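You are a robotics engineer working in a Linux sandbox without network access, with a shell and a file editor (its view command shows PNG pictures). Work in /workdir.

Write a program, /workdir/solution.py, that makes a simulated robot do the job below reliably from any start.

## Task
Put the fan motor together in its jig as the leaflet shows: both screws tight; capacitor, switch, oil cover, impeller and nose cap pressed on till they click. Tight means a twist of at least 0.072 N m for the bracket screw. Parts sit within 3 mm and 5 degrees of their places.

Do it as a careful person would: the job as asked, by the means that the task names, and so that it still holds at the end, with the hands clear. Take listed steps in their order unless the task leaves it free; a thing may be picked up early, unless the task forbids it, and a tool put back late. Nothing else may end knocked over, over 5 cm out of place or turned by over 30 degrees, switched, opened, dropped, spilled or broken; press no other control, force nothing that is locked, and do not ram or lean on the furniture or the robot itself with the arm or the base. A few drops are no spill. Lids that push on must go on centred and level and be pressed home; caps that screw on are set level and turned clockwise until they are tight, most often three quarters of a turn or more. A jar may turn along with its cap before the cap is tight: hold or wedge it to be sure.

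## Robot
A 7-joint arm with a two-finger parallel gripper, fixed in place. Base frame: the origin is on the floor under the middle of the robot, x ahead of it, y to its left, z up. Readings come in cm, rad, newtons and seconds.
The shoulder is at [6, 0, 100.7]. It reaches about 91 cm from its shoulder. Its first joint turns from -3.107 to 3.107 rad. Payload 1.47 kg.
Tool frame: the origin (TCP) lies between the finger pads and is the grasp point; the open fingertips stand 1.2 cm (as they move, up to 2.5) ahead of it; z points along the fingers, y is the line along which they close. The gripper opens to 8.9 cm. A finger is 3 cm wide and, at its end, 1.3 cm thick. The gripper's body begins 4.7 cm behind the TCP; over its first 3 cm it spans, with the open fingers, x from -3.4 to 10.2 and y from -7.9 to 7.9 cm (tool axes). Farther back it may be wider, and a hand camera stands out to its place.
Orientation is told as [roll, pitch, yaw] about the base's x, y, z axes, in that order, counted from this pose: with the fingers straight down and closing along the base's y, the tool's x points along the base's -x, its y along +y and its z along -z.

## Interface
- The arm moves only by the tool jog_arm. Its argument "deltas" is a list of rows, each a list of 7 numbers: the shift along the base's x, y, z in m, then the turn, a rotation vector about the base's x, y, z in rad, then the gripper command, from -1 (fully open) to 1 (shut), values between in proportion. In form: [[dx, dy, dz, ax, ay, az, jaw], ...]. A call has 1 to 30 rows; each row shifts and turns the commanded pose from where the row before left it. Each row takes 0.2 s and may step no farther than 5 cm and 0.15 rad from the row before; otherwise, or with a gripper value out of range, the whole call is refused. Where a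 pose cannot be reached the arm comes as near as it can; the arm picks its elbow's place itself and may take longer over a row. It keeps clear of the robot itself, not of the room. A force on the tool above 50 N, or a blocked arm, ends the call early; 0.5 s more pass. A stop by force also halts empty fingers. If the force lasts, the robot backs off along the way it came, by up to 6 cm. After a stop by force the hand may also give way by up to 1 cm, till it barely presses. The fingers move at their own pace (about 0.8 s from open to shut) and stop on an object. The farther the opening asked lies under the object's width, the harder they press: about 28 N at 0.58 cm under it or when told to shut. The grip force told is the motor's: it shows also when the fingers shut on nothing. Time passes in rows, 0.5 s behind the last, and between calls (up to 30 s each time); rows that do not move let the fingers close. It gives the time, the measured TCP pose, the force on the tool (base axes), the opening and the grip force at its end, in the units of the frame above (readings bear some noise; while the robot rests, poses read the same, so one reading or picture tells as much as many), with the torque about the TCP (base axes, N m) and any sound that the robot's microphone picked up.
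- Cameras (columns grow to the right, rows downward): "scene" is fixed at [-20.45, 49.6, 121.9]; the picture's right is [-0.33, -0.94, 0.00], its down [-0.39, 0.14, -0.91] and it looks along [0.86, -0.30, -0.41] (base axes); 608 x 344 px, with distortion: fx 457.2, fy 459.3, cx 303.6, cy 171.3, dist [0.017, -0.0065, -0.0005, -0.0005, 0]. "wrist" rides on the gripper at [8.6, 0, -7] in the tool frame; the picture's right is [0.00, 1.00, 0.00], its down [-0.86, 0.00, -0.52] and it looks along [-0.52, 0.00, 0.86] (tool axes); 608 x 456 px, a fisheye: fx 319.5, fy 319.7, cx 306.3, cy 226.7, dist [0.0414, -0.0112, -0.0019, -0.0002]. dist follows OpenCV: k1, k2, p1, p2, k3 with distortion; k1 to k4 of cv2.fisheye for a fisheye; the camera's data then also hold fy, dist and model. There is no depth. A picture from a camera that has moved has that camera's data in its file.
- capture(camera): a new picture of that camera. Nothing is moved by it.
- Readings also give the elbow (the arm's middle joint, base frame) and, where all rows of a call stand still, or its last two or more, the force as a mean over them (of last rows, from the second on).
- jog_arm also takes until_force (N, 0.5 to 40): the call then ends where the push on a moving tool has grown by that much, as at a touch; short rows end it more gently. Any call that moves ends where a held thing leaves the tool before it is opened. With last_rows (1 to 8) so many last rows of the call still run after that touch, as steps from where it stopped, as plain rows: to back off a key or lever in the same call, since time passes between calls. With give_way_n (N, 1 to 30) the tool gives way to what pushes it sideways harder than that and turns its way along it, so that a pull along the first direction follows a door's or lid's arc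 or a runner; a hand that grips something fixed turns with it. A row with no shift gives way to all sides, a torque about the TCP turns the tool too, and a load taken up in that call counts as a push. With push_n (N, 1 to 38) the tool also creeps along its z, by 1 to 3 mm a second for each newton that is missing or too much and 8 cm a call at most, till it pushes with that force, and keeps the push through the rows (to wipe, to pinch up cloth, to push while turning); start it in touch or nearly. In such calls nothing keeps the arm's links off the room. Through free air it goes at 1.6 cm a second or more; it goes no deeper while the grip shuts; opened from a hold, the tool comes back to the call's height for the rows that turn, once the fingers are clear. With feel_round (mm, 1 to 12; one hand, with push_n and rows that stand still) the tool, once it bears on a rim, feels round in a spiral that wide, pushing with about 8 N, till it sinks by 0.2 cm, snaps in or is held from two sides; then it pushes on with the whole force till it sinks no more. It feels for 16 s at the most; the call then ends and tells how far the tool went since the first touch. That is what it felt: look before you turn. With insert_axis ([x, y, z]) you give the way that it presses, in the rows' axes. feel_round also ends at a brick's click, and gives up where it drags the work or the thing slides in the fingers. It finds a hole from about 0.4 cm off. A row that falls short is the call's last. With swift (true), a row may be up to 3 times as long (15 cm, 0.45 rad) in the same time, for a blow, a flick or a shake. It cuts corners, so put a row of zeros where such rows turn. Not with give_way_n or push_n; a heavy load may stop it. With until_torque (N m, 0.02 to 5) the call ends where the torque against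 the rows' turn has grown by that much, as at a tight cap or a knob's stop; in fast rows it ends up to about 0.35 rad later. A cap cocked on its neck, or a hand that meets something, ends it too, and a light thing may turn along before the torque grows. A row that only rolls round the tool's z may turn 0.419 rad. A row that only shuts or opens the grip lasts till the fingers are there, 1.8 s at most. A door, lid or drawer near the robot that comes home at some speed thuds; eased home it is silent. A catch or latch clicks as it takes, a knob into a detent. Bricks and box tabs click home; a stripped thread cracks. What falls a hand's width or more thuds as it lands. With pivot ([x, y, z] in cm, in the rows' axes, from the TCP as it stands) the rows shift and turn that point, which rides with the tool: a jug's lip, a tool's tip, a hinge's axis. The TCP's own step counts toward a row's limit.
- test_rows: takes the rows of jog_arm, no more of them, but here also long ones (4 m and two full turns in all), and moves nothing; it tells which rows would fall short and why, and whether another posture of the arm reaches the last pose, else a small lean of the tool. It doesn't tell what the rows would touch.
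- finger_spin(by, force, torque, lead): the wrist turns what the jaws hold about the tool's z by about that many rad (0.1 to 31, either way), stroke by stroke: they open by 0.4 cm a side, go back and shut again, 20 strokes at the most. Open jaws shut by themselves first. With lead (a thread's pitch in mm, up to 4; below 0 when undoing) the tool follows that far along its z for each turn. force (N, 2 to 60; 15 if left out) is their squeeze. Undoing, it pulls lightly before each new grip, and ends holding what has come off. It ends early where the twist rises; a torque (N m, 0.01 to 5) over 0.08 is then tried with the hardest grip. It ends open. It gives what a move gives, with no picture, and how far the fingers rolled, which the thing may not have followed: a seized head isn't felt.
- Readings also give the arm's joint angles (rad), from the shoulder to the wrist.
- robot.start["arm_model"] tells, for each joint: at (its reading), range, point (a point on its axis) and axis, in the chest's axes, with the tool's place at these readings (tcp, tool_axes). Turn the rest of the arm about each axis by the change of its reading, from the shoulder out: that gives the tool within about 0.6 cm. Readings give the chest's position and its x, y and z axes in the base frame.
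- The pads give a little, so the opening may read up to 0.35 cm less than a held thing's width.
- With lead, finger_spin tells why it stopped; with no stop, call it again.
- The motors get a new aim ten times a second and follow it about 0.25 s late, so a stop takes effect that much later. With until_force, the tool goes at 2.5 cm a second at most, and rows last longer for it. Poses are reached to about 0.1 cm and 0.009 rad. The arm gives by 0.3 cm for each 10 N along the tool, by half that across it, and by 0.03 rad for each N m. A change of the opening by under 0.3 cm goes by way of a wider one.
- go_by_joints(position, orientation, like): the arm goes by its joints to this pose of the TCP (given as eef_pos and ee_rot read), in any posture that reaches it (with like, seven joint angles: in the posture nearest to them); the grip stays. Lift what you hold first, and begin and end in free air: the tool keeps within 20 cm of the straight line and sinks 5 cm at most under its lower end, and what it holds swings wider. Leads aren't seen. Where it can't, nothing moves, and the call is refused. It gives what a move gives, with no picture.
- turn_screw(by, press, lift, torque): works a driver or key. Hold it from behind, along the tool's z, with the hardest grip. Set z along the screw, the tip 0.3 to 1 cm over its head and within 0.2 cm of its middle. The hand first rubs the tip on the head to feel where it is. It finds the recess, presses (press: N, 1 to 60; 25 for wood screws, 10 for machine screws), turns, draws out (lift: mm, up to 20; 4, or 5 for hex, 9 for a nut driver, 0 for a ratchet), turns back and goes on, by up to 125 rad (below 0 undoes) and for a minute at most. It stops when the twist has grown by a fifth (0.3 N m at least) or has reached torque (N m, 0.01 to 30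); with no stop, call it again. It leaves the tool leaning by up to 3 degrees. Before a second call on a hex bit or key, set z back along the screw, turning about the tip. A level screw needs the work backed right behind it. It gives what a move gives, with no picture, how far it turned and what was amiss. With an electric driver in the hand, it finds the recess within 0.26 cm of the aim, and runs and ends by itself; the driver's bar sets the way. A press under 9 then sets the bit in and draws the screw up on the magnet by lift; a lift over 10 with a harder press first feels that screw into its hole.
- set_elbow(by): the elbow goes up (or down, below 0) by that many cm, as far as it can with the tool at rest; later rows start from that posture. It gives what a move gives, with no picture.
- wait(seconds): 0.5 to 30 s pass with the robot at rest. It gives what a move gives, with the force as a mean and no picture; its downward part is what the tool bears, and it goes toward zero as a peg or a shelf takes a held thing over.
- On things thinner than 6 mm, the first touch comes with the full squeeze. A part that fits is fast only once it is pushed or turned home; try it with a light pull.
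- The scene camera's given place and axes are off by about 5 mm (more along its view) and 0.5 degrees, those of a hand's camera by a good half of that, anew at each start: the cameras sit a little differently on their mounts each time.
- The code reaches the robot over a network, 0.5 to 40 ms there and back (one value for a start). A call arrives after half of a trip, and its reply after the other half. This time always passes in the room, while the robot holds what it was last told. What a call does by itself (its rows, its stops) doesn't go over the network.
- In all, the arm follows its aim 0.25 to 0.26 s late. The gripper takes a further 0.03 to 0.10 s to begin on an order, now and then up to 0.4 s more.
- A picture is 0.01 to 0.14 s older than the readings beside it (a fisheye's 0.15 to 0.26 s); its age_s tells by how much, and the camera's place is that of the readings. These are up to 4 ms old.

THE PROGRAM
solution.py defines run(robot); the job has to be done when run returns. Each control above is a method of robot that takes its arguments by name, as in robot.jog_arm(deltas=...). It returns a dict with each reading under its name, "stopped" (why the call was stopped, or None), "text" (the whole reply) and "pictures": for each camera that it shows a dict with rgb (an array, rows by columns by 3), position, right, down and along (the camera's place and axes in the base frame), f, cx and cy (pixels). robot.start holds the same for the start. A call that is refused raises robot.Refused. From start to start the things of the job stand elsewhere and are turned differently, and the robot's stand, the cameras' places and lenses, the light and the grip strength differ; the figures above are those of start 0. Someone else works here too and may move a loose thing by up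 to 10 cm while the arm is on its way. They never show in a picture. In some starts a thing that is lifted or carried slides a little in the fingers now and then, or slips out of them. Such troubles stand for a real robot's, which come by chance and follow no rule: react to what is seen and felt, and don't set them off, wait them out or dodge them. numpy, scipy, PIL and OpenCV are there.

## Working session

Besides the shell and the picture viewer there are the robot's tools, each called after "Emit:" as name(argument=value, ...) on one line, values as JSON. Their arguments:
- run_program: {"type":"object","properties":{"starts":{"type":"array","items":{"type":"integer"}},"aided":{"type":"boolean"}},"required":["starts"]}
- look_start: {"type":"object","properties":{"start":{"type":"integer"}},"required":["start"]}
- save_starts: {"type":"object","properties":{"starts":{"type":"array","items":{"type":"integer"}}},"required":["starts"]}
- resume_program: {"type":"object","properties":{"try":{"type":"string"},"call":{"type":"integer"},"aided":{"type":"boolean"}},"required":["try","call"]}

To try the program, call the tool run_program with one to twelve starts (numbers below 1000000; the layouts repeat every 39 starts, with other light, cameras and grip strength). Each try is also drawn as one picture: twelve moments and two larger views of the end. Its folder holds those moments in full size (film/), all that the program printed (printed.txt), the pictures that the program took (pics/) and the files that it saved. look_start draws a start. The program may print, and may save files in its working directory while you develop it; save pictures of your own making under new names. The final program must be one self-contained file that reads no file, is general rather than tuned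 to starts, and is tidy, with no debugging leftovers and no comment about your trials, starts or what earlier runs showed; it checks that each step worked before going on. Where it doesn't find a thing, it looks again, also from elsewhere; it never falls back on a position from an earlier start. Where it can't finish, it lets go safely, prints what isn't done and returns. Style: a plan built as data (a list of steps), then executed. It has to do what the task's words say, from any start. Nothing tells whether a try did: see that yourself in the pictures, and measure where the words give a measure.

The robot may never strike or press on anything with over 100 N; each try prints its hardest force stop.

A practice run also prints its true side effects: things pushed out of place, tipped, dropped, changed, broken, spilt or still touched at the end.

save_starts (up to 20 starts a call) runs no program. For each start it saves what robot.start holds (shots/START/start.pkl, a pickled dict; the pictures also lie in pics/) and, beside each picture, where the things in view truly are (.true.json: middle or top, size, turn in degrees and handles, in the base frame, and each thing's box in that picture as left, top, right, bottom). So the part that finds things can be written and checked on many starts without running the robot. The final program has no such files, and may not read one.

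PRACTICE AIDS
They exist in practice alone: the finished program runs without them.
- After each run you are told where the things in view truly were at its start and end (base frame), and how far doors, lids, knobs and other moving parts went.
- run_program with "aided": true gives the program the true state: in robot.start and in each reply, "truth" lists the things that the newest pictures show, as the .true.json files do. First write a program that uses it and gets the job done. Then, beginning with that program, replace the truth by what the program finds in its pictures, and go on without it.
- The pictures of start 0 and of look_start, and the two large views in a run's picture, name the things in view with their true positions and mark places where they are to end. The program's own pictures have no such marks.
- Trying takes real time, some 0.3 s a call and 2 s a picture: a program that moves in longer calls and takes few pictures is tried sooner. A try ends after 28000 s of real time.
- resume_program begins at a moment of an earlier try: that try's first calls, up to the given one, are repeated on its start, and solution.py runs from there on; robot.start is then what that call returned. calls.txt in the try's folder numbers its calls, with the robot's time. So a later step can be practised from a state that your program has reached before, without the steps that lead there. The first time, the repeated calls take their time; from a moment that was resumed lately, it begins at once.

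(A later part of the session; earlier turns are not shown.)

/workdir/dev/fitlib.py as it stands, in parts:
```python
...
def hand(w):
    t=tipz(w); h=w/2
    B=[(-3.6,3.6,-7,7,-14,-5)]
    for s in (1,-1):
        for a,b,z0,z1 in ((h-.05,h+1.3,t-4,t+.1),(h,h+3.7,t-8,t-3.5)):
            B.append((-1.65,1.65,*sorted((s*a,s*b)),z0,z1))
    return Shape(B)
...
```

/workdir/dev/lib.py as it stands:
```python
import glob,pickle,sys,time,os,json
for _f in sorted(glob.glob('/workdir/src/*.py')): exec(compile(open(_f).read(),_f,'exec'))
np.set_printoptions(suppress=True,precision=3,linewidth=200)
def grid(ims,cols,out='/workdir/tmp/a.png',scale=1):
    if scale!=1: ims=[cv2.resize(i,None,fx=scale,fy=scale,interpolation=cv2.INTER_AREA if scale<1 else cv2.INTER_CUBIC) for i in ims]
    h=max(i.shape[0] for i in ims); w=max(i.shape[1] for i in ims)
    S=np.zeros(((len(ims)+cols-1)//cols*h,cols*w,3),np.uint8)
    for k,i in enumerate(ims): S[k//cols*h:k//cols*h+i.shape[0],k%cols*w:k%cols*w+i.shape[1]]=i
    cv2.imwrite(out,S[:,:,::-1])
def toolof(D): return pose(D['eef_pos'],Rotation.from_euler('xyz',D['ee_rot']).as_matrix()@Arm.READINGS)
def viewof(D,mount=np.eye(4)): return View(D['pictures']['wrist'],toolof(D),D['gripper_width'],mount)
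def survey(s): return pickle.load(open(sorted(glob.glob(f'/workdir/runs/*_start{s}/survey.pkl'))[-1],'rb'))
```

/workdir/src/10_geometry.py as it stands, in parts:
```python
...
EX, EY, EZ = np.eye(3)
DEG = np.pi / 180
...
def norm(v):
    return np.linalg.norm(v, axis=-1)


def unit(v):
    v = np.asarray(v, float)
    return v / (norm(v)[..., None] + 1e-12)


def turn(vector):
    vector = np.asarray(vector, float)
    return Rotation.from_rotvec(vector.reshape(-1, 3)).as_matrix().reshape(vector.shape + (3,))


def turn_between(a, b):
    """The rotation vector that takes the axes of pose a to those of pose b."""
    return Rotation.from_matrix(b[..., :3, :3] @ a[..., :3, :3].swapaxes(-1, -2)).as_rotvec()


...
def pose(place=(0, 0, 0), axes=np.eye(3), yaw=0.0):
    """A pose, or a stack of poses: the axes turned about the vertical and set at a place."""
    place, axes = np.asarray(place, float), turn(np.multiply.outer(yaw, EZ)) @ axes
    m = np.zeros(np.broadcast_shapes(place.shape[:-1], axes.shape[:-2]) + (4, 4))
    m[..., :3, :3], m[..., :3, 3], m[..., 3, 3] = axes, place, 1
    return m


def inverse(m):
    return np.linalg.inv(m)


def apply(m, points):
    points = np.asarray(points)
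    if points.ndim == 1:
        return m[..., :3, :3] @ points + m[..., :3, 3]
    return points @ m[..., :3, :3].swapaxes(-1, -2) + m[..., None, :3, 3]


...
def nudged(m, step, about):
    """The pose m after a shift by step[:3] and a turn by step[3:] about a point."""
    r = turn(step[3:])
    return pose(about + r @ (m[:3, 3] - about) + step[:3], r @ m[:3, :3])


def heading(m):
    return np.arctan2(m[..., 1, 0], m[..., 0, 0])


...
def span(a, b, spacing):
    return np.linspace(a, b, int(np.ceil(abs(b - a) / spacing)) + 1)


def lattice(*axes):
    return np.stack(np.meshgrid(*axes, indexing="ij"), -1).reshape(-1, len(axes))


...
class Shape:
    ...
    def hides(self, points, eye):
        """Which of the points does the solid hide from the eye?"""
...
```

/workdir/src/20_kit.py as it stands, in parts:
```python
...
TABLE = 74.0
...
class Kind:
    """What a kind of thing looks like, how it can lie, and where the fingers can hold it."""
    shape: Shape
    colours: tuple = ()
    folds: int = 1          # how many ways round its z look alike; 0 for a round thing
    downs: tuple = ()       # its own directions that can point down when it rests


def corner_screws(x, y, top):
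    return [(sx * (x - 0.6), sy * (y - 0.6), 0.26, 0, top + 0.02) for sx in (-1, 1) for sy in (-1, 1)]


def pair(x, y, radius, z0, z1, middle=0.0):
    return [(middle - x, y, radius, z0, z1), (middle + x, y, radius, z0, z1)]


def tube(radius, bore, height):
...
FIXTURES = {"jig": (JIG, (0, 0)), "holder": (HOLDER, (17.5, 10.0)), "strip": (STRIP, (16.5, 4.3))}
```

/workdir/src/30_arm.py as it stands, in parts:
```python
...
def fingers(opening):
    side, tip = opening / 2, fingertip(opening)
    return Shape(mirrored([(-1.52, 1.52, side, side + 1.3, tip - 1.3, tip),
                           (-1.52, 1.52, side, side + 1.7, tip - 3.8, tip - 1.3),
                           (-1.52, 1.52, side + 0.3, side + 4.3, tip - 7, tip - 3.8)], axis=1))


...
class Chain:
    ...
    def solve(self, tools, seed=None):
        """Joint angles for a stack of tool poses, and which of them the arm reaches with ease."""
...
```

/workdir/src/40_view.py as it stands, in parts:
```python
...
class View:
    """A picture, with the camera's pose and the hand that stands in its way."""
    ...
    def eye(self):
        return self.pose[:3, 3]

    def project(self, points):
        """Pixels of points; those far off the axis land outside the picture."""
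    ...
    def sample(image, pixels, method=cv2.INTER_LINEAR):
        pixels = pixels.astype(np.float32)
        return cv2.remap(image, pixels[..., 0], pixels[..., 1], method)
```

View /workdir/tmp/a.png

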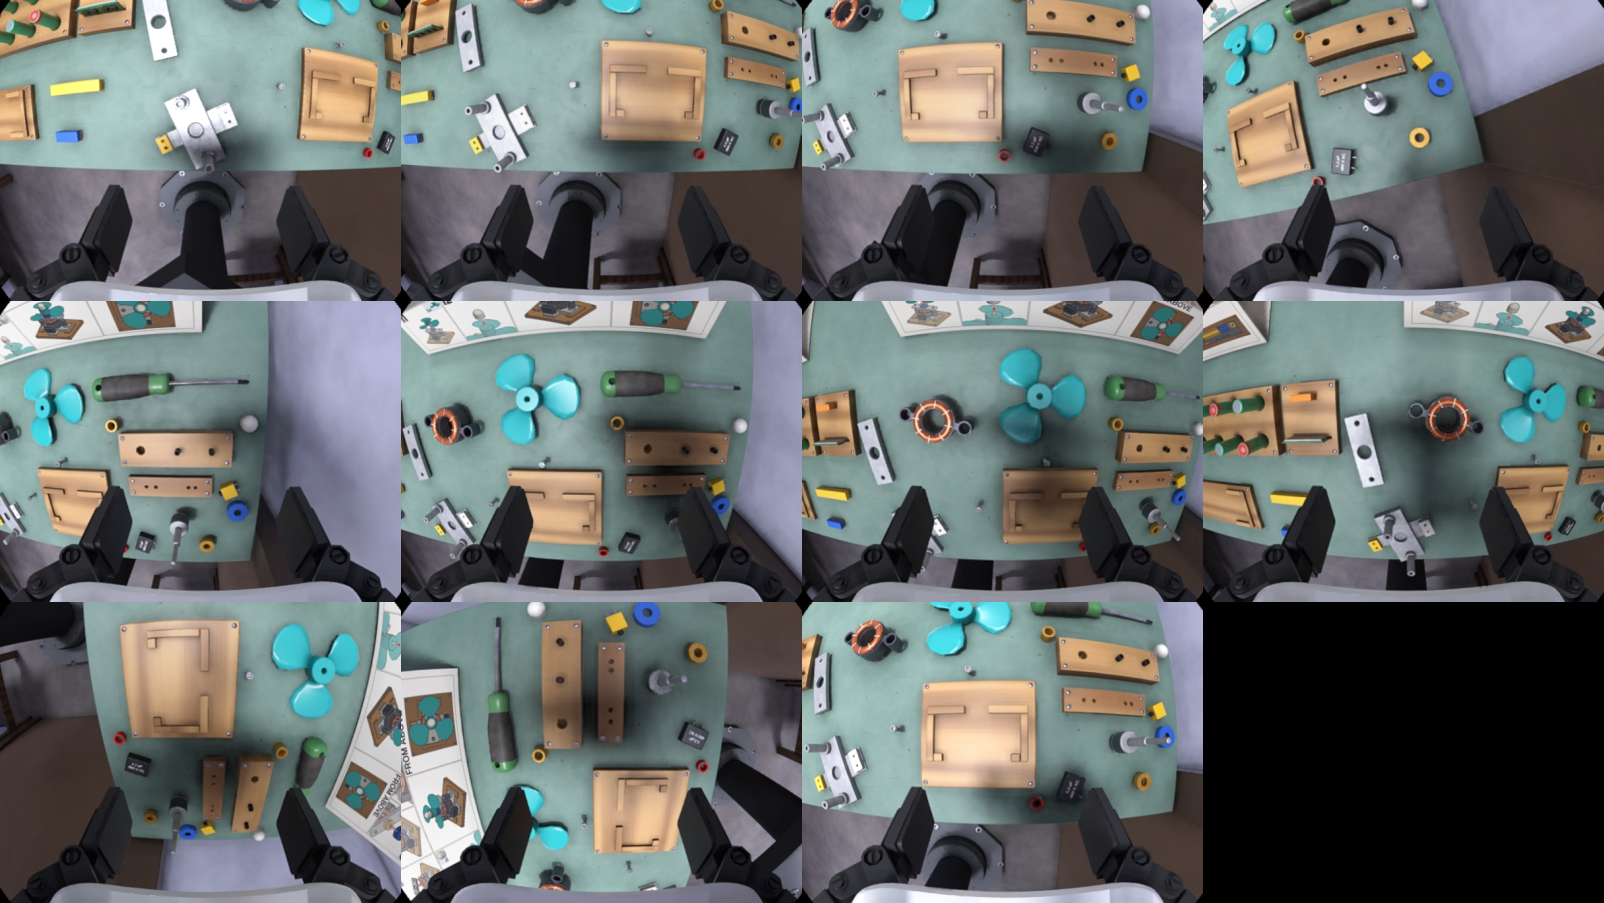

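Emit:
run_program(starts=[1,2,4,6,16,18,22,29,37,10,13,33], aided=true)

```text
start 1: the program ran to its end; ended at 41 s after 34 calls; force stops 0; side effects: none; picture: runs/029_start1/film.png
truly, at the start (base frame, cm): motor foot bracket middle [23.6, 42.5, 76.8], turned 158.0 degrees; plain bush middle [36.9, 19.1, 74.8], turned 97.0 degrees; wound stator middle [37.9, 45.9, 75.8], turned -51.0 degrees; rotor middle [73.0, 23.7, 75.3], turned 135.0 degrees; shaft spacer middle [41.3, 15.7, 74.5], turned -144.0 degrees; motor top bracket middle [37.9, 59.5, 74.6], turned 101.0 degrees; flanged bush middle [35.1, 35.1, 74.8], turned 153.0 degrees; run capacitor middle [52.7, 13.7, 74.7], turned 46.0 degrees; bracket screw middle [43.4, 35.9, 75.0], turned -21.0 degrees; speed switch middle [55.1, 29.4, 74.7], turned 151.0 degrees; oil cover middle [55.1, 5.1, 74.6], turned -128.0 degrees; fan impeller middle [52.2, 40.4, 75.1], turned -45.0 degrees; nose cap middle [65.7, 14.1, 75.0], turned -120.0 degrees
truly, at the end (base frame, cm): motor foot bracket middle [23.6, 42.5, 76.8], turned 158.0 degrees; plain bush middle [36.9, 19.1, 74.8], turned 97.0 degrees; wound stator middle [37.9, 45.9, 75.8], turned -51.0 degrees; rotor middle [73.0, 23.7, 75.3], turned 135.0 degrees; shaft spacer middle [41.3, 15.7, 74.5], turned -144.0 degrees; motor top bracket middle [37.9, 59.5, 74.6], turned 101.0 degrees; flanged bush middle [35.1, 35.1, 74.8], turned 153.0 degrees; run capacitor middle [52.7, 13.7, 74.7], turned 46.0 degrees; bracket screw middle [43.4, 35.9, 75.0], turned -21.0 degrees; bracket screw middle [59.8, 11.0, 75.0], turned 114.0 degrees; speed switch middle [55.1, 29.4, 74.7], turned 151.0 degrees; oil cover middle [55.1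, 5.1, 74.6], turned -128.0 degrees; fan impeller middle [52.2, 40.4, 75.1], turned -45.0 degrees; nose cap middle [65.7, 14.1, 75.0], turned -120.0 degrees; green cross screwdriver middle [66.5, 28.9, 75.5], turned -37.0 degrees; leaflet middle [67.7, 52.0, 87.3], turned -46.0 degrees

start 2: the program ran to its end; ended at 41 s after 34 calls; force stops 0; side effects: none; picture: runs/029_start2/film.png
truly, at the start (base frame, cm): motor foot bracket middle [30.4, 48.8, 76.8], turned -139.0 degrees; plain bush middle [51.1, 30.5, 74.8], turned -81.0 degrees; wound stator middle [23.6, 60.3, 75.8], turned 1.0 degrees; rotor middle [55.3, 44.7, 79.3], turned 96.0 degrees; shaft spacer middle [52.8, 21.6, 74.5], turned -15.0 degrees; motor top bracket middle [41.0, 67.1, 74.6], turned 1.0 degrees; flanged bush middle [60.4, 24.9, 74.8], turned -79.0 degrees; run capacitor middle [43.0, 28.9, 74.7], turned 178.0 degrees; bracket screw middle [44.8, 45.9, 76.2], turned 22.0 degrees; speed switch middle [39.7, 53.0, 74.7], turned -180.0 degrees; oil cover middle [54.1, 26.9, 74.6], turned 125.0 degrees; fan impeller middle [49.4, 56.5, 75.1], turned -32.0 degrees; nose cap middle [66.7, 29.2, 75.0], turned 142.0 degrees
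truly, at the end (base frame, cm): motor foot bracket middle [30.4, 48.8, 76.8], turned -139.0 degrees; plain bush middle [51.1, 30.5, 74.8], turned -81.0 degrees; wound stator middle [23.6, 60.3, 75.8], turned 1.0 degrees; rotor middle [55.3, 44.7, 79.3], turned 96.0 degrees; shaft spacer middle [52.8, 21.6, 74.5], turned -15.0 degrees; motor top bracket middle [41.0, 67.1, 74.6], turned 1.0 degrees; flanged bush middle [60.4, 24.9, 74.8], turned -79.0 degrees; run capacitor middle [43.0, 28.9, 74.7], turned 178.0 degrees; bracket screw middle [44.8, 45.9, 76.2], turned 22.0 degrees; bracket screw middle [57.2, 25.2, 74.3], turned 77.0 degrees; speed switch middle [39.7, 53.0, 74.7], turned -180.0 degrees; oil cover middle [54.1, 26.9, 74.6], turned 125.0 degrees; fan impeller middle [49.4, 56.5, 75.1], turned -32.0 degrees; nose cap middle [66.7, 29.2, 75.0], turned 142.0 degrees; green cross screwdriver middle [67.3, 43.5, 75.5], turned -51.0 degrees; leaflet middle [60.6, 72.6, 87.3], turned -43.0 degrees

start 4: the program ran to its end; ended at 39 s after 34 calls; force stops 0; side effects: none; picture: runs/029_start4/film.png
truly, at the start (base frame, cm): motor foot bracket middle [26.3, 35.8, 76.8], turned -97.0 degrees; plain bush middle [59.8, 8.8, 74.8], turned -91.0 degrees; wound stator middle [35.6, 45.5, 75.8], turned -59.0 degrees; rotor middle [70.0, 27.3, 75.8], turned -57.0 degrees; shaft spacer middle [55.2, 10.0, 74.5], turned 72.0 degrees; motor top bracket middle [43.7, 51.5, 74.6], turned 168.0 degrees; flanged bush middle [71.3, 16.9, 74.8], turned -150.0 degrees; run capacitor middle [63.6, 13.7, 74.7], turned 37.0 degrees; bracket screw middle [41.1, 24.0, 76.2], turned 79.0 degrees; bracket screw middle [49.3, 30.9, 75.0],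 turned 48.0 degrees; speed switch middle [53.4, 15.3, 74.7], turned -43.0 degrees; oil cover middle [47.5, 19.8, 74.6], turned -67.0 degrees; fan impeller middle [52.2, 41.1, 75.1], turned -49.0 degrees; nose cap middle [48.4, 11.5, 75.0], turned 1.0 degrees; yellow link bar middle [15.2, 55.5, 74.8], turned -45.0 degrees; blue link bar middle [8.8, 52.0, 74.8], turned -45.0 degrees
truly, at the end (base frame, cm): motor foot bracket middle [26.3, 35.8, 76.8], turned -97.0 degrees; plain bush middle [59.8, 8.8, 74.8], turned -91.0 degrees; wound stator middle [35.6, 45.5, 75.8], turned -59.0 degrees; rotor middle [70.0, 27.3, 75.8], turned -57.0 degrees; shaft spacer middle [55.2, 10.0, 74.5], turned 72.0 degrees; motor top bracket middle [43.7, 51.5, 74.6], turned 168.0 degrees; flanged bush middle [71.3, 16.9, 74.8], turned -150.0 degrees; run capacitor middle [63.6, 13.7, 74.7], turned 37.0 degrees; bracket screw middle [41.1, 24.0, 76.2], turned 79.0 degrees; bracket screw middle [49.3, 30.9, 75.0], turned 48.0 degrees; speed switch middle [53.4, 15.3, 74.7], turned -43.0 degrees; oil cover middle [47.5, 19.8, 74.6], turned -67.0 degrees; fan impeller middle [52.2, 41.1, 75.1], turned -49.0 degrees; nose cap middle [48.4, 11.5, 75.0], turned 1.0 degrees; green cross screwdriver middle [67.6, 28.9, 75.5], turned -45.0 degrees; leaflet middle [68.5, 50.0, 87.3], turned -45.0 degrees

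start 6: the program ran to its end; ended at 41 s after 34 calls; force stops 0; side effects: none; picture: runs/029_start6/film.png
truly, at the start (base frame, cm): motor foot bracket middle [29.5, 47.6, 76.8], turned 86.0 degrees; plain bush middle [50.7, 28.7, 74.8], turned 88.0 degrees; wound stator middle [34.9, 61.4, 75.8], turned -57.0 degrees; rotor middle [57.0, 29.5, 79.3], turned -40.0 degrees; shaft spacer middle [62.1, 14.5, 74.5], turned 40.0 degrees; motor top bracket middle [42.5, 55.7, 74.6], turned -135.0 degrees; flanged bush middle [54.6, 24.4, 74.8], turned -15.0 degrees; run capacitor middle [56.8, 17.2, 74.7], turned -41.0 degrees; bracket screw middle [55.8, 26.9, 74.3], turned 13.0 degrees; speed switch middle [48.9, 46.7, 75.0], turned 126.0 degrees; oil cover middle [46.0, 25.6, 74.6], turned -48.0 degrees; fan impeller middle [55.9, 50.3, 75.1], turned -44.0 degrees; nose cap middle [65.8, 37.6, 75.0], turned 129.0 degrees; protection card middle [29.2, 69.8, 76.3], turned -45.0 degrees; yellow link bar middle [18.8, 66.1, 74.8], turned -45.0 degrees; blue link bar middle [12.4, 62.6, 74.8], turned -45.0 degrees
truly, at the end (base frame, cm): motor foot bracket middle [29.5, 47.6, 76.8], turned 86.0 degrees; plain bush middle [50.7, 28.7, 74.8], turned 88.0 degrees; wound stator middle [34.9, 61.4, 75.8], turned -57.0 degrees; rotor middle [57.0, 29.5, 79.3], turned -40.0 degrees; shaft spacer middle [62.1, 14.5, 74.5], turned 40.0 degrees; motor top bracket middle [42.5, 55.7, 74.6], turned -135.0 degrees; flanged bush middle [54.6, 24.4, 74.8], turned -15.0 degrees; run capacitor middle [56.8, 17.2, 74.7], turned -41.0 degrees; bracket screw middle [70.2, 33.5, 74.3], turned 144.0 degrees; bracket screw middle [55.8, 26.9, 74.3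], turned 13.0 degrees; speed switch middle [48.9, 46.7, 75.0], turned 126.0 degrees; oil cover middle [46.0, 25.6, 74.6], turned -48.0 degrees; fan impeller middle [55.9, 50.3, 75.1], turned -44.0 degrees; nose cap middle [65.8, 37.6, 75.0], turned 129.0 degrees; green cross screwdriver middle [71.4, 39.7, 75.5], turned -49.0 degrees; leaflet middle [69.8, 62.7, 87.3], turned -43.0 degrees

start 16: the program ran to its end; ended at 41 s after 34 calls; force stops 0; side effects: none; picture: runs/029_start16/film.png
truly, at the start (base frame, cm): motor foot bracket middle [28.6, 44.4, 76.8], turned 147.0 degrees; plain bush middle [53.9, 16.3, 74.8], turned -51.0 degrees; wound stator middle [49.8, 52.0, 75.8], turned -39.0 degrees; rotor middle [76.7, 28.0, 75.6], turned -54.0 degrees; shaft spacer middle [63.9, 6.6, 74.5], turned -7.0 degrees; motor top bracket middle [38.7, 36.1, 74.6], turned 44.0 degrees; flanged bush middle [62.8, 14.6, 74.8], turned -27.0 degrees; run capacitor middle [77.4, 21.3, 74.7], turned 132.0 degrees; bracket screw middle [45.4, 17.8, 75.0], turned -149.0 degrees; speed switch middle [38.7, 32.0, 75.1], turned 42.0 degrees; oil cover middle [57.1, 20.8, 74.6], turned 48.0 degrees; fan impeller middle [56.7, 40.3, 75.1], turned -46.0 degrees; nose cap middle [57.8, 8.5, 75.0], turned 165.0 degrees; green cross screwdriver middle [75.1, 30.6, 75.5], turned -41.0 degrees
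truly, at the end (base frame, cm): motor foot bracket middle [28.6, 44.4, 76.8], turned 147.0 degrees; plain bush middle [53.9, 16.3, 74.8], turned -51.0 degrees; wound stator middle [49.8, 52.0, 75.8], turned -39.0 degrees; rotor middle [76.7, 28.0, 75.6], turned -54.0 degrees; shaft spacer middle [63.9, 6.6, 74.5], turned -7.0 degrees; motor top bracket middle [38.7, 36.1, 74.6], turned 44.0 degrees; flanged bush middle [62.8, 14.6, 74.8], turned -27.0 degrees; run capacitor middle [77.4, 21.3, 74.7], turned 132.0 degrees; bracket screw middle [62.8, 20.6, 76.1], turned -153.0 degrees; bracket screw middle [45.4, 17.8, 75.0], turned -149.0 degrees; speed switch middle [38.7, 32.0, 75.1], turned 42.0 degrees; oil cover middle [57.1, 20.8, 74.6], turned 48.0 degrees; fan impeller middle [56.7, 40.3, 75.1], turned -46.0 degrees; nose cap middle [57.8, 8.5, 75.0], turned 165.0 degrees; green cross screwdriver middle [75.1, 30.6, 75.5], turned -41.0 degrees; protection card middle [32.8, 59.2, 76.3], turned -45.0 degrees

start 18: the program ran to its end; ended at 43 s after 34 calls; force stops 0; side effects: none; picture: runs/029_start18/film.png
truly, at the start (base frame, cm): motor foot bracket middle [29.8, 40.5, 76.8], turned -119.0 degrees; plain bush middle [52.4, 14.1, 74.8], turned -53.0 degrees; wound stator middle [44.3, 51.0, 75.8], turned 159.0 degrees; rotor middle [62.5, 12.7, 79.3], turned 164.0 degrees; shaft spacer middle [52.7, 23.5, 74.5], turned -167.0 degrees; motor top bracket middle [35.5, 56.5, 74.6], turned -133.0 degrees; flanged bush middle [49.4, 18.5, 74.8], turned 32.0 degrees; run capacitor middle [56.3, 18.2, 74.7], turned -21.0 degrees; bracket screw middle [45.0, 38.2, 76.2], turned 4.0 degrees; speed switch middle [45.2,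 20.7, 75.6], turned -58.0 degrees; oil cover middle [69.2, 16.1, 74.6], turned -5.0 degrees; fan impeller middle [55.7, 44.0, 75.1], turned -45.0 degrees; nose cap middle [58.3, 8.8, 75.0], turned -78.0 degrees; green cross screwdriver middle [70.0, 30.9, 75.5], turned -53.0 degrees; leaflet middle [69.9, 55.8, 87.3], turned -45.0 degrees; protection card middle [29.2, 62.7, 76.3], turned -45.0 degrees
truly, at the end (base frame, cm): motor foot bracket middle [29.8, 40.5, 76.8], turned -119.0 degrees; plain bush middle [52.4, 14.1, 74.8], turned -53.0 degrees; wound stator middle [44.3, 51.0, 75.8], turned 159.0 degrees; rotor middle [62.5, 12.7, 79.3], turned 164.0 degrees; shaft spacer middle [52.7, 23.5, 74.5], turned -167.0 degrees; motor top bracket middle [35.5, 56.5, 74.6], turned -133.0 degrees; flanged bush middle [49.4, 18.5, 74.8], turned 32.0 degrees; run capacitor middle [56.3, 18.2, 74.7], turned -21.0 degrees; bracket screw middle [45.0, 38.2, 76.2], turned 4.0 degrees; bracket screw middle [72.8, 19.2, 75.0], turned -68.0 degrees; speed switch middle [45.2, 20.7, 75.6], turned -58.0 degrees; oil cover middle [69.2, 16.1, 74.6], turned -5.0 degrees; fan impeller middle [55.7, 44.0, 75.1], turned -45.0 degrees; nose cap middle [58.3, 8.8, 75.0], turned -78.0 degrees; green cross screwdriver middle [70.0, 30.9, 75.5], turned -53.0 degrees; leaflet middle [69.9, 55.8, 87.3], turned -45.0 degrees

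start 22: the program ran to its end; ended at 40 s after 34 calls; force stops 0; side effects: none; picture: runs/029_start22/film.png
truly, at the start (base frame, cm): motor foot bracket middle [25.7, 40.9, 76.8], turned 24.0 degrees; plain bush middle [55.0, 13.0, 74.8], turned -23.0 degrees; wound stator middle [37.2, 48.9, 75.8], turned 136.0 degrees; rotor middle [35.2, 35.4, 79.3], turned 70.0 degrees; shaft spacer middle [56.0, 29.7, 74.5], turned -33.0 degrees; motor top bracket middle [44.3, 55.5, 74.6], turned 130.0 degrees; flanged bush middle [51.5, 8.5, 74.8], turned -158.0 degrees; run capacitor middle [36.1, 19.5, 74.7], turned 137.0 degrees; bracket screw middle [44.9, 16.3, 75.0], turned 161.0 degrees; bracket screw middle [45.8, 18.7, 75.0], turned -129.0 degrees; speed switch middle [53.9, 24.9, 75.7], turned -46.0 degrees; oil cover middle [55.9, 5.5, 74.6], turned 114.0 degrees; fan impeller middle [50.4, 43.1, 75.1], turned -44.0 degrees; nose cap middle [48.8, 13.0, 75.0], turned 128.0 degrees; green cross screwdriver middle [64.7, 27.5, 75.5], turned -47.0 degrees
truly, at the end (base frame, cm): motor foot bracket middle [25.7, 40.9, 76.8], turned 24.0 degrees; plain bush middle [55.0, 13.0, 74.8], turned -23.0 degrees; wound stator middle [37.2, 48.9, 75.8], turned 136.0 degrees; rotor middle [35.2, 35.4, 79.3], turned 70.0 degrees; shaft spacer middle [56.0, 29.7, 74.5], turned -33.0 degrees; motor top bracket middle [44.3, 55.5, 74.6], turned 130.0 degrees; flanged bush middle [51.5, 8.5, 74.8], turned -158.0 degrees; run capacitor middle [36.1, 19.5, 74.7], turned 137.0 degrees; bracket screw middle [44.9, 16.3, 75.0], turned 161.0 degrees; bracket screw middle [45.8, 18.7, 75.0], turned -129.0 degrees; speed switch middle [53.9, 24.9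, 75.7], turned -46.0 degrees; oil cover middle [55.9, 5.5, 74.6], turned 114.0 degrees; fan impeller middle [50.4, 43.1, 75.1], turned -44.0 degrees; nose cap middle [48.8, 13.0, 75.0], turned 128.0 degrees; green cross screwdriver middle [64.7, 27.5, 75.5], turned -47.0 degrees; leaflet middle [66.4, 52.2, 87.3], turned -45.0 degrees

start 29: the program ran to its end; ended at 41 s after 34 calls; force stops 0; side effects: none; picture: runs/029_start29/film.png
truly, at the start (base frame, cm): motor foot bracket middle [29.2, 35.3, 76.8], turned 95.0 degrees; plain bush middle [41.6, 11.8, 74.8], turned -73.0 degrees; wound stator middle [42.0, 41.3, 75.8], turned 127.0 degrees; rotor middle [33.8, 23.9, 79.3], turned 70.0 degrees; shaft spacer middle [57.1, 10.8, 74.5], turned 49.0 degrees; motor top bracket middle [44.7, 52.2, 74.6], turned -31.0 degrees; flanged bush middle [62.7, 5.4, 74.8], turned -15.0 degrees; run capacitor middle [64.9, 10.3, 75.0], turned 45.0 degrees; bracket screw middle [56.1, 3.8, 75.0], turned 101.0 degrees; bracket screw middle [43.9, 12.5, 75.0], turned 52.0 degrees; speed switch middle [75.0, 11.8, 74.7], turned -115.0 degrees; oil cover middle [51.8, 8.8, 74.6], turned -153.0 degrees; fan impeller middle [56.2, 36.2, 75.1], turned -45.0 degrees; nose cap middle [51.8, 16.6, 75.0], turned 40.0 degrees
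truly, at the end (base frame, cm): motor foot bracket middle [29.2, 35.3, 76.8], turned 95.0 degrees; plain bush middle [41.6, 11.8, 74.8], turned -73.0 degrees; wound stator middle [42.0, 41.3, 75.8], turned 127.0 degrees; rotor middle [33.8, 23.9, 79.3], turned 70.0 degrees; shaft spacer middle [57.1, 10.8, 74.5], turned 49.0 degrees; motor top bracket middle [44.7, 52.2, 74.6], turned -31.0 degrees; flanged bush middle [62.7, 5.4, 74.8], turned -15.0 degrees; run capacitor middle [64.9, 10.3, 75.0], turned 45.0 degrees; bracket screw middle [56.1, 3.8, 75.0], turned 101.0 degrees; bracket screw middle [43.9, 12.5, 75.0], turned 52.0 degrees; speed switch middle [75.0, 11.8, 74.7], turned -115.0 degrees; oil cover middle [51.8, 8.8, 74.6], turned -153.0 degrees; fan impeller middle [56.2, 36.2, 75.1], turned -45.0 degrees; nose cap middle [51.8, 16.6, 75.0], turned 40.0 degrees; green cross screwdriver middle [71.7, 25.3, 75.5], turned -40.0 degrees; protection card middle [29.2, 55.7, 76.3], turned -45.0 degrees

start 37: the program ran to its end; ended at 43 s after 34 calls; force stops 0; side effects: none; picture: runs/029_start37/film.png
truly, at the start (base frame, cm): motor foot bracket middle [33.5, 45.4, 76.8], turned -52.0 degrees; plain bush middle [64.1, 13.6, 74.8], turned -180.0 degrees; wound stator middle [44.7, 50.9, 75.8], turned -46.0 degrees; rotor middle [58.5, 33.3, 79.3], turned -157.0 degrees; shaft spacer middle [63.6, 39.1, 74.5], turned -117.0 degrees; motor top bracket middle [38.0, 59.7, 74.6], turned -135.0 degrees; flanged bush middle [38.5, 36.9, 74.8], turned 14.0 degrees; run capacitor middle [65.8, 27.0, 75.3], turned -45.0 degrees; bracket screw middle [51.3, 26.3, 75.0], turned 107.0 degrees; speed switch middle [60.6,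 19.8, 74.7], turned 43.0 degrees; oil cover middle [58.3, 22.7, 74.6], turned 52.0 degrees; fan impeller middle [59.2, 47.5, 75.1], turned -45.0 degrees; nose cap middle [49.0, 24.0, 75.0], turned -45.0 degrees
truly, at the end (base frame, cm): motor foot bracket middle [33.5, 45.4, 76.8], turned -52.0 degrees; plain bush middle [64.1, 13.6, 74.8], turned -180.0 degrees; wound stator middle [44.7, 50.9, 75.8], turned -46.0 degrees; rotor middle [58.5, 33.3, 79.3], turned -157.0 degrees; shaft spacer middle [63.6, 39.1, 74.5], turned -117.0 degrees; motor top bracket middle [38.0, 59.7, 74.6], turned -135.0 degrees; flanged bush middle [38.5, 36.9, 74.8], turned 14.0 degrees; run capacitor middle [65.8, 27.0, 75.3], turned -45.0 degrees; bracket screw middle [68.8, 34.7, 75.0], turned -61.0 degrees; bracket screw middle [51.3, 26.3, 75.0], turned 107.0 degrees; speed switch middle [60.6, 19.8, 74.7], turned 43.0 degrees; oil cover middle [58.3, 22.7, 74.6], turned 52.0 degrees; fan impeller middle [59.2, 47.5, 75.1], turned -45.0 degrees; nose cap middle [49.0, 24.0, 75.0], turned -45.0 degrees; green cross screwdriver middle [73.2, 35.7, 75.5], turned -45.0 degrees; leaflet middle [73.4, 59.3, 87.3], turned -45.0 degrees

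start 10: the program ran to its end; ended at 44 s after 35 calls; force stops 0; side effects: none; picture: runs/029_start10/film.png
truly, at the start (base frame, cm): motor foot bracket middle [8.8, 40.6, 76.8], turned -173.0 degrees; plain bush middle [40.2, 39.3, 74.8], turned -66.0 degrees; wound stator middle [15.8, 53.9, 75.8], turned 5.0 degrees; rotor middle [57.2, 54.0, 79.3], turned 46.0 degrees; shaft spacer middle [46.5, 57.6, 74.5], turned -4.0 degrees; motor top bracket middle [9.6, 66.3, 74.6], turned 2.0 degrees; flanged bush middle [58.0, 43.2, 74.8], turned -29.0 degrees; run capacitor middle [20.3, 48.2, 74.7], turned -92.0 degrees; bracket screw middle [17.8, 59.9, 75.0], turned 153.0 degrees; speed switch middle [38.7, 50.3, 74.7], turned -67.0 degrees; oil cover middle [57.3, 36.6, 74.6], turned -22.0 degrees; fan impeller middle [28.3, 60.5, 75.1], turned 0.0 degrees; nose cap middle [49.5, 38.3, 75.0], turned -160.0 degrees; protection card middle [-3.7, 55.0, 76.3], turned 0.0 degrees; blade fuse middle [-3.7, 60.5, 76.1], turned 0.0 degrees; leaflet middle [29.4, 79.6, 87.3], turned 1.0 degrees
truly, at the end (base frame, cm): motor foot bracket middle [8.8, 40.6, 76.8], turned -173.0 degrees; plain bush middle [40.2, 39.3, 74.8], turned -66.0 degrees; wound stator middle [15.8, 53.9, 75.8], turned 5.0 degrees; rotor middle [57.2, 54.0, 79.3], turned 46.0 degrees; shaft spacer middle [46.5, 57.6, 74.5], turned -4.0 degrees; motor top bracket middle [9.6, 66.3, 74.6], turned 2.0 degrees; flanged bush middle [58.0, 43.2, 74.8], turned -29.0 degrees; run capacitor middle [20.3, 48.2, 74.7], turned -92.0 degrees; bracket screw middle [17.8, 59.9, 75.0], turned 153.0 degrees; bracket screw middle [38.0, 39.4, 74.3], turned -96.0 degrees; speed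 switch middle [38.7, 50.3, 74.7], turned -67.0 degrees; oil cover middle [57.3, 36.6, 74.6], turned -22.0 degrees; fan impeller middle [28.3, 60.5, 75.1], turned 0.0 degrees; nose cap middle [49.5, 38.3, 75.0], turned -160.0 degrees; green cross screwdriver middle [46.1, 64.2, 75.5], turned -9.0 degrees

start 13: the program ran to its end; ended at 43 s after 35 calls; force stops 0; side effects: none; picture: runs/029_start13/film.png
truly, at the start (base frame, cm): motor foot bracket middle [22.6, 59.2, 76.8], turned 158.0 degrees; plain bush middle [30.4, 45.5, 74.8], turned 118.0 degrees; wound stator middle [38.9, 63.1, 75.8], turned -48.0 degrees; rotor middle [31.4, 52.1, 79.3], turned -160.0 degrees; shaft spacer middle [47.9, 33.0, 74.5], turned -21.0 degrees; motor top bracket middle [38.8, 76.3, 74.6], turned -124.0 degrees; flanged bush middle [44.3, 29.7, 74.8], turned -23.0 degrees; run capacitor middle [46.2, 51.1, 74.7], turned -28.0 degrees; bracket screw middle [51.6, 41.8, 75.0], turned 53.0 degrees; speed switch middle [51.3, 22.7, 74.7], turned -32.0 degrees; oil cover middle [59.7, 25.6, 74.6], turned 176.0 degrees; fan impeller middle [51.5, 56.4, 75.1], turned -46.0 degrees; nose cap middle [52.3, 25.8, 75.0], turned -21.0 degrees
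truly, at the end (base frame, cm): motor foot bracket middle [22.6, 59.2, 76.8], turned 158.0 degrees; plain bush middle [30.4, 45.5, 74.8], turned 118.0 degrees; wound stator middle [38.9, 63.1, 75.8], turned -48.0 degrees; rotor middle [31.4, 52.1, 79.3], turned -160.0 degrees; shaft spacer middle [47.9, 33.0, 74.5], turned -21.0 degrees; motor top bracket middle [38.8, 76.3, 74.6], turned -124.0 degrees; flanged bush middle [44.3, 29.7, 74.8], turned -23.0 degrees; run capacitor middle [46.2, 51.1, 74.7], turned -28.0 degrees; bracket screw middle [62.7, 39.2, 75.0], turned -111.0 degrees; bracket screw middle [51.6, 41.8, 75.0], turned 53.0 degrees; speed switch middle [51.3, 22.7, 74.7], turned -32.0 degrees; oil cover middle [59.7, 25.6, 74.6], turned 176.0 degrees; fan impeller middle [51.5, 56.4, 75.1], turned -46.0 degrees; nose cap middle [52.3, 25.8, 75.0], turned -21.0 degrees; green cross screwdriver middle [69.5, 44.7, 75.5], turned -44.0 degrees; protection card middle [25.7, 73.3, 76.3], turned -45.0 degrees

start 33: the program ran to its end; ended at 40 s after 34 calls; force stops 0; side effects: none; picture: runs/029_start33/film.png
truly, at the start (base frame, cm): motor foot bracket middle [35.5, 35.6, 76.8], turned 99.0 degrees; plain bush middle [52.2, 38.7, 74.8], turned -176.0 degrees; wound stator middle [54.4, 47.1, 75.8], turned -64.0 degrees; rotor middle [51.8, 13.2, 79.3], turned 130.0 degrees; shaft spacer middle [58.0, 12.0, 74.5], turned 53.0 degrees; motor top bracket middle [44.2, 50.7, 74.6], turned 53.0 degrees; flanged bush middle [73.3, 7.8, 74.8], turned 74.0 degrees; run capacitor middle [63.7, -0.9, 74.7], turned -52.0 degrees; bracket screw middle [60.7, 1.5, 75.0], turned 135.0 degrees; speed switch middle [74.1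, 35.3, 74.7], turned -44.0 degrees; oil cover middle [62.0, 8.7, 74.6], turned -91.0 degrees; fan impeller middle [62.8, 36.9, 75.1], turned -45.0 degrees; nose cap middle [67.3, 5.0, 75.0], turned -130.0 degrees; blue link bar middle [19.5, 48.4, 74.8], turned -45.0 degrees; yellow link bar middle [25.8, 52.0, 74.8], turned -45.0 degrees; lithium cell middle [30.6, 61.0, 77.6], turned -45.0 degrees
truly, at the end (base frame, cm): motor foot bracket middle [35.5, 35.6, 76.8], turned 99.0 degrees; plain bush middle [52.2, 38.7, 74.8], turned -176.0 degrees; wound stator middle [54.4, 47.1, 75.8], turned -64.0 degrees; rotor middle [51.8, 13.2, 79.3], turned 130.0 degrees; shaft spacer middle [58.0, 12.0, 74.5], turned 53.0 degrees; motor top bracket middle [44.2, 50.7, 74.6], turned 53.0 degrees; flanged bush middle [73.3, 7.8, 74.8], turned 74.0 degrees; run capacitor middle [63.7, -0.9, 74.7], turned -52.0 degrees; bracket screw middle [67.0, 10.8, 75.0], turned 12.0 degrees; bracket screw middle [60.7, 1.5, 75.0], turned 135.0 degrees; speed switch middle [74.1, 35.3, 74.7], turned -44.0 degrees; oil cover middle [62.0, 8.7, 74.6], turned -91.0 degrees; fan impeller middle [62.8, 36.9, 75.1], turned -45.0 degrees; nose cap middle [67.3, 5.0, 75.0], turned -130.0 degrees; green cross screwdriver middle [77.7, 23.6, 75.5], turned -45.0 degrees; protection card middle [36.3, 55.7, 76.3], turned -45.0 degrees
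```

```bash
cd /workdir
cat >> src/40_view.py <<'E'

    def shows(self, pixels):
        """Which pixels lie in the picture's sharp part, above the gripper's body?"""
        height, width = self.rgb.shape[:2]
        inside = (pixels > 5).all(-1) & (pixels < (width - 6, height * (0.89 if self.fisheye else 0.98))).all(-1)
        return inside & (norm((pixels - self.centre) / self.focal) < 1.08)

    @cached_property
    def tones(self):
        """The picture with dark parts and colours brought out, for finding edges."""
        root = np.sqrt(cv2.GaussianBlur(self.rgb.astype(np.float32), (0, 0), 0.6) + 10)
        return 2 * root - root.mean(-1, keepdims=True)

    @cached_property
    def clear(self):
        """1 where a pixel shows the room, 0 where it shows the hand."""
        height, width = self.rgb.shape[:2]
        mask = self.shows(np.stack(np.meshgrid(np.arange(width), np.arange(height)), -1)).astype(np.uint8)
        for box in self.fingers.boxes if self.tool is not None else ():
            outline = self.project(apply(self.tool, lattice(*[span(a - 0.15, b + 0.15, 1.0) for a, b in box])))
            cv2.fillConvexPoly(mask, cv2.convexHull(outline.round().astype(np.int32)), 0)
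        return mask.astype(np.float32)

    @cached_property
    def logs(self):
        """Per pixel: log brightness, log red over green and log blue over green."""
        red, green, blue = np.log(cv2.GaussianBlur(self.rgb.astype(np.float32), (0, 0), 0.8) + 6).transpose(2, 0, 1)
        return np.stack([(red + green + blue) / 3, red - green, blue - green], -1)

    def flatten(self, image, points):
        """An image's values at a sheet of points, and how much they count."""
        pixels = self.project(points)
        return self.sample(image, pixels), self.sample(self.clear, pixels)

    def nearest_edges(self, points, tangents, reach):
        """For points on edges: how many pixels off the picture's edge lies, how sure that is,
        and how that offset changes as the point moves."""
        pixels = self.project(points)
        slopes = np.stack([self.project(points + 0.01 * axis) - pixels for axis in np.eye(3)], -1) / 0.01
        along = unit((slopes @ tangents[..., None])[..., 0])
        across = along[:, ::-1] * (-1, 1)
        half = max(2, int(2.5 * reach))
        steps = np.arange(-half - 1, half + 1.01, 0.5)
        line = pixels[:, None] + across[:, None] * steps[:, None]
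        profile = sum(self.sample(self.tones, line + k * along[:, None], cv2.INTER_CUBIC) for k in (-1, 0, 1)) / 3
        change = norm(profile[:, 2:] - profile[:, :-2])
        before, here, after, steps = change[:, :-2], change[:, 1:-1], change[:, 2:], steps[2:-2]
        merit = ((here >= after) & (here > before)) * here.clip(0, 1) * np.exp(-0.5 * (steps / reach) ** 2)
        best = np.arange(len(points)), merit.argmax(1)
        offset = steps[best[1]] + 0.25 * (before - after)[best] / (before - 2 * here + after)[best].clip(None, -1e-6)
        weight = (merit[best] > 0) * ((here[best] - 0.12) / 0.5).clip(0, 1)
        return offset.clip(-half, half), weight, (across[:, None] @ slopes)[:, 0]
E
cat > src/50_fit.py <<'E'


# ---------------------------------------------------------------- fitting shapes to pictures

@dataclass(eq=False)
class Thing:
    name: str
    kind: Kind
    pose: np.ndarray = None

    @property
    def middle(self):
        return apply(self.pose, self.kind.middle)


def visible_edges(thing, view, others):
    """Points on the edges of a thing that a view should show, and their directions, in the thing's axes."""
    distance = norm(thing.middle - view.eye)
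    spacing = next((s for s in (0.12, 0.2, 0.35) if s > distance / 110 * min(2, 0.6 + thing.kind.size / 5)), 0.6)
    points, tangents, out = thing.kind.shape.edges(apply(inverse(thing.pose), view.eye), spacing)
    placed = apply(thing.pose, points + 0.03 * out)
    kept = np.flatnonzero(view.shows(view.project(placed)) & (placed[:, 2] > TABLE - 0.15))
    ray = unit(thing.middle - view.eye)
    screens = [(view.fingers, view.tool)]
    for other in others:
        if other is not thing and norm(np.cross(other.middle - view.eye, ray)) < other.kind.size + thing.kind.size:
            screens.append((other.kind.shape, other.pose))
    for shape, place in screens:
        back = inverse(place)
        kept = kept[~shape.hides(apply(back, placed[kept]), apply(back, view.eye))]
    return points[kept], tangents[kept]


def pulls(place, edges, view, reach):
    """Edge points in the room, their offsets in the picture, the offsets' weights and slopes."""
    points = apply(place, edges[0])
    offset, weight, slope = view.nearest_edges(points, edges[1] @ place[:3, :3].T, reach)
    weight *= np.where(points[:, 2] < TABLE + 0.1, 0.25, 1) / (1 + (2 * offset / reach) ** 2)
    return points, offset, weight, slope


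def fit(things, views, others, slack, reaches=(4, 3, 2, 1.5, 1, 1), axes=np.eye(3)):
    """Moves things together till their edges lie on those in the views. The slack tells how far they may
    be off along and about the axes. Returns the share of their edges that the views bear out."""
    about, moved = things[0].middle, np.zeros(6)
    basis = np.kron(np.eye(2), axes)
    stiffness = np.diag(1 / np.maximum(slack, 1e-4) ** 2)
    found = shown = 0
    for round_, reach in enumerate(reaches):
        if round_ % 3 == 0:
            seen = [(thing, view, visible_edges(thing, view, others)) for thing in things for view in views]
        normal, pull, found, shown = stiffness.copy(), -stiffness @ moved, 0, 0
        for thing, view, edges in seen:
            if len(edges[0]):
                points, offset, weight, slope = pulls(thing.pose, edges, view, reach)
                rows = np.c_[slope, np.cross(points - about, slope)] @ basis
                normal += rows.T @ (rows * weight[:, None]) / reach ** 2
                pull += rows.T @ (weight * offset) / reach ** 2
                found += weight.sum()
                shown += np.where(points[:, 2] < TABLE + 0.1, 0.25, 1).sum()
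        step = np.linalg.solve(normal, pull)
        moved += step
        for thing in things:
            thing.pose = nudged(thing.pose, basis @ step, about)
        about = about + axes @ step[:3]
    return found / (shown + 5)


def calibrate(fixtures, views, others, mount, reaches):
    """Fits the fixtures and the camera's place on its mount together. Returns that place."""
    size = 6 + 3 * len(fixtures)
    for reach in reaches:
        normal, pull = np.eye(size) * 10, np.zeros(size)
        for view, (index, thing) in product(views, enumerate(fixtures)):
            edges = visible_edges(thing, view, others)
            if len(edges[0]) and norm(thing.middle - view.eye) < 45:
                points, offset, weight, slope = pulls(thing.pose, edges, view, reach)
                rows, axes = np.zeros((len(points), size)), view.pose[:3, :3]
                rows[:, :6] = -np.c_[slope @ axes, np.cross(points - view.eye, slope) @ axes]
                rows[:, 6 + 3 * index:9 + 3 * index] = np.c_[slope[:, :2], np.cross(points - thing.middle, slope)[:, 2]]
                normal += rows.T @ (rows * weight[:, None])
                pull += rows.T @ (weight * offset)
        step = np.linalg.solve(normal, pull)
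        mount = mount @ pose(step[:3], turn(step[3:6]))
        for view in views:
            view.pose = view.told @ mount
        for thing, (x, y, yaw) in zip(fixtures, step[6:].reshape(-1, 3)):
            thing.pose = nudged(thing.pose, np.array([x, y, 0, 0, 0, yaw]), thing.middle)
    return mount


def find_bench(views, middle, half, cell, yaws):
    """Where the wooden fixtures stand on the green bench, near a place: the jig's pose and how well it fits."""
    def sheet(extent):
        steps = np.arange(-extent, extent + cell / 2, cell)
        return lattice(steps, steps, [0]).reshape(len(steps), len(steps), 3)

    maps = []
    for height in (1.2, 0):
        total, count = 0, 1e-3
        for view in views:
            logs, seen = view.flatten(view.logs, sheet(half + 36) + (*middle[:2], TABLE + height))
            red, blue = logs[..., 1], logs[..., 2]
            if height:
                match = ((red - blue - 0.35) / 0.2).clip(0, 1) * ((red - 0.05) / 0.1).clip(0, 1)
            else:
                match = ((-red - blue - 0.1) / 0.1).clip(0, 1) * (-red / 0.05).clip(0, 1)
            total, count = total + seen * (2 * match - 1), count + seen
        maps.append((total / count).astype(np.float32))
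    found = []
    for yaw in yaws:
        u, v, _ = (sheet(36) @ turn(yaw * EZ)).transpose(2, 0, 1)
        off = np.min([np.maximum(np.abs(u - x) - kind.shape.boxes[0, 0, 1], np.abs(v - y) - kind.shape.boxes[0, 1, 1])
                      for kind, (x, y) in FIXTURES.values()], 0)
        beyond, near = np.maximum(u - 30, -11 - v), (u > -25) & (v < 22)
        patterns = [(off < 0, (off > 0.5) & (off < 4)), (near & (beyond < 0) & (off > 1), near & (beyond > 0) & (beyond < 6))]
        score = sum(cv2.matchTemplate(image, (yes / yes.sum() - no / no.sum()).astype(np.float32), cv2.TM_CCORR)
                    for image, (yes, no) in zip(maps, patterns))
        place = np.array(np.unravel_index(score.argmax(), score.shape)) * cell - half + middle[:2]
        found.append((pose((*place, TABLE), yaw=yaw), score.max()))
    return max(found, key=lambda entry: entry[1])
E
python - <<'E'
s=open('/workdir/src/20_kit.py').read()
s=s.replace('''can point down when it rests
''','''can point down when it rests

    @cached_property
    def middle(self):
        skin = self.shape.skin(0.3)
        return EZ * (skin[:, 2].min() + skin[:, 2].max()) / 2

    @cached_property
    def size(self):
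        return norm(self.shape.skin(0.3) - self.middle).max()
''')
open('/workdir/src/20_kit.py','w').write(s)
E
cat > dev/cal.py <<'E'
exec(open('/workdir/dev/lib.py').read())
def cal(s):
    B,st,out=survey(s); t0=time.time()
    b0,sc0=find_bench([View(st['pictures']['scene'])],np.zeros(2),85,1.,np.arange(-180,180,3)*DEG)
    views=[viewof(D) for D in out]; t1=time.time()
    b,sc=find_bench(views,b0[:2,3],6,.4,heading(b0)+np.arange(-9,9.1,1.5)*DEG); t2=time.time()
    fx=[Thing(n,k,b@pose((*p,0))) for n,(k,p) in FIXTURES.items()]
    for f in fx: fit([f],views,fx,(1,1,0,0,0,.1),(8,6,6,4,4,3))
    m=calibrate(fx,views,fx,np.eye(4),(4,3,3,2,2,1.5,1,1))
    q=[fit([f],views,fx,(1,1,0,0,0,.1),(1,)) for f in fx]; J=inverse(fx[0].pose)
    print(s,'%.2f %.2f'%(sc0,sc),(J@b0)[:2,3].round(1),'%.1f'%(heading(J@b0)/DEG),(J@b)[:2,3].round(1),'yaw %.1f'%(heading(fx[0].pose)/DEG),[(*(J@f.pose)[:2,3].round(2).tolist(),round(float(heading(J@f.pose)/DEG),1)) for f in fx[1:]],m[:3,3].round(2),(turn_between(np.eye(4),m)/DEG).round(2),np.round(q,2),'%.1f %.1f %.1f'%(t1-t0,t2-t1,time.time()-t2))
    pickle.dump((m,[f.pose for f in fx]),open(f'/workdir/tmp/cal{s}.pkl','wb'))
if __name__=='__main__':
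    for s in sys.argv[1:]: cal(int(s))
E
export OMP_NUM_THREADS=1; python dev/cal.py 0 1 2 3 4 6 10 > tmp/o1 & python dev/cal.py 13 16 18 20 22 29 33 37 > tmp/o2; wait; cat tmp/o1 tmp/o2
```

```text
0 2.93 2.53 [ 0.6 -0.3] 0.0 [-0.  -0.3] yaw -45.0 [(17.54, 10.0, 0.0), (16.54, 4.3, 0.1)] [-0.13  0.05 -0.14] [ 0.18  0.01 -0.36] [0.65 0.73 0.7 ] 0.5 1.1 3.0
1 2.74 2.78 [2.  1.2] 3.0 [ 0.  -0.2] yaw -45.0 [(17.53, 9.99, -0.1), (16.53, 4.29, -0.0)] [ 0.13 -0.22 -0.18] [-0.24 -0.17  0.1 ] [0.62 0.75 0.72] 0.4 1.0 3.0
2 2.88 3.06 [-0.1  0.5] 3.0 [-0.1 -0.1] yaw -45.0 [(17.52, 9.99, -0.0), (16.52, 4.3, 0.0)] [ 0.03  0.17 -0.44] [0.04 0.03 0.09] [0.62 0.72 0.73] 0.4 1.0 2.4
3 2.93 3.18 [ 0.  -0.2] -0.0 [0.3 0.1] yaw -45.0 [(17.54, 9.99, -0.0), (16.53, 4.3, -0.0)] [-0.17  0.22 -0.3 ] [-0.07 -0.2  -0.03] [0.62 0.7  0.64] 0.4 0.8 2.8
4 2.64 2.79 [ 0.7 -0.3] -0.0 [-0.2  0. ] yaw -45.0 [(17.53, 9.99, -0.1), (16.53, 4.29, -0.0)] [ 0.42 -0.09  0.38] [-0.05 -0.12 -0.03] [0.62 0.71 0.7 ] 0.4 1.0 3.0
6 2.82 3.07 [ 1.4 -0.2] 2.9 [ 0.5 -0.5] yaw -44.9 [(17.54, 9.98, -0.0), (16.53, 4.28, -0.1)] [-0.08 -0.13 -0.04] [ 0.06 -0.36  0.26] [0.63 0.74 0.66] 0.4 1.0 3.0
10 3.24 3.05 [ 1.1 -0.1] 0.0 [-0.1 -0.5] yaw -0.0 [(17.54, 10.0, -0.0), (16.53, 4.3, -0.0)] [ 0.36 -0.05 -0.07] [-0.24 -0.06  0.23] [0.63 0.72 0.7 ] 0.4 0.9 2.9
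13 2.70 2.93 [-4.2 -1. ] -0.0 [-0.5 -0.1] yaw -45.0 [(17.54, 9.98, -0.0), (16.53, 4.28, -0.1)] [-0.01  0.03 -0.25] [-0.29  0.24  0.17] [0.63 0.75 0.72] 0.5 1.0 3.1
16 2.68 3.09 [-0.8 -0.3] 3.0 [-0.3 -0.3] yaw -45.0 [(17.51, 9.98, -0.0), (16.51, 4.29, 0.0)] [ 0.27 -0.07  0.35] [-0.1   0.16 -0.21] [0.58 0.63 0.66] 0.4 1.1 3.0
18 2.93 2.97 [-2.2 -1. ] 3.0 [ 0.1 -0.4] yaw -45.0 [(17.55, 9.98, -0.1), (16.55, 4.29, -0.0)] [0.01 0.13 0.55] [ 0.25  0.12 -0.25] [0.64 0.76 0.73] 0.4 1.0 2.5
20 1.69 2.72 [-2.9 -1.1] 3.0 [ 0.2 -0.2] yaw -45.0 [(17.53, 9.99, -0.0), (16.52, 4.3, 0.0)] [0.18 0.07 0.44] [ 0.09 -0.03 -0.12] [0.63 0.75 0.67] 0.3 0.9 2.5
22 2.92 2.48 [-0.8 -0.3] 0.0 [-0.5  0. ] yaw -45.0 [(17.55, 10.0, -0.0), (16.55, 4.29, -0.0)] [ 0.09 -0.04 -0.56] [-0.01 -0.13  0.18] [0.65 0.73 0.69] 0.5 0.9 2.4
29 2.87 3.11 [ 0.6 -0.9] 3.0 [-0.2 -0. ] yaw -45.0 [(17.53, 9.99, 0.0), (16.53, 4.3, 0.0)] [ 0.02  0.18 -0.24] [ 0.06  0.13 -0.15] [0.64 0.74 0.7 ] 0.4 0.9 2.5
33 3.04 2.98 [-2.3 -1. ] -0.0 [ 0.  -0.4] yaw -45.0 [(17.53, 9.98, -0.0), (16.52, 4.28, -0.1)] [ 0.02  0.15 -0.  ] [0.   0.18 0.29] [0.58 0.65 0.68] 0.3 0.7 2.9
37 2.84 2.65 [-0.8 -0.3] -0.1 [ 0.1 -0. ] yaw -44.9 [(17.54, 9.97, -0.1), (16.53, 4.27, -0.1)] [-0.19  0.18  0.25] [ 0.03 -0.05 -0.14] [0.6  0.65 0.61] 0.5 1.0 2.5
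```

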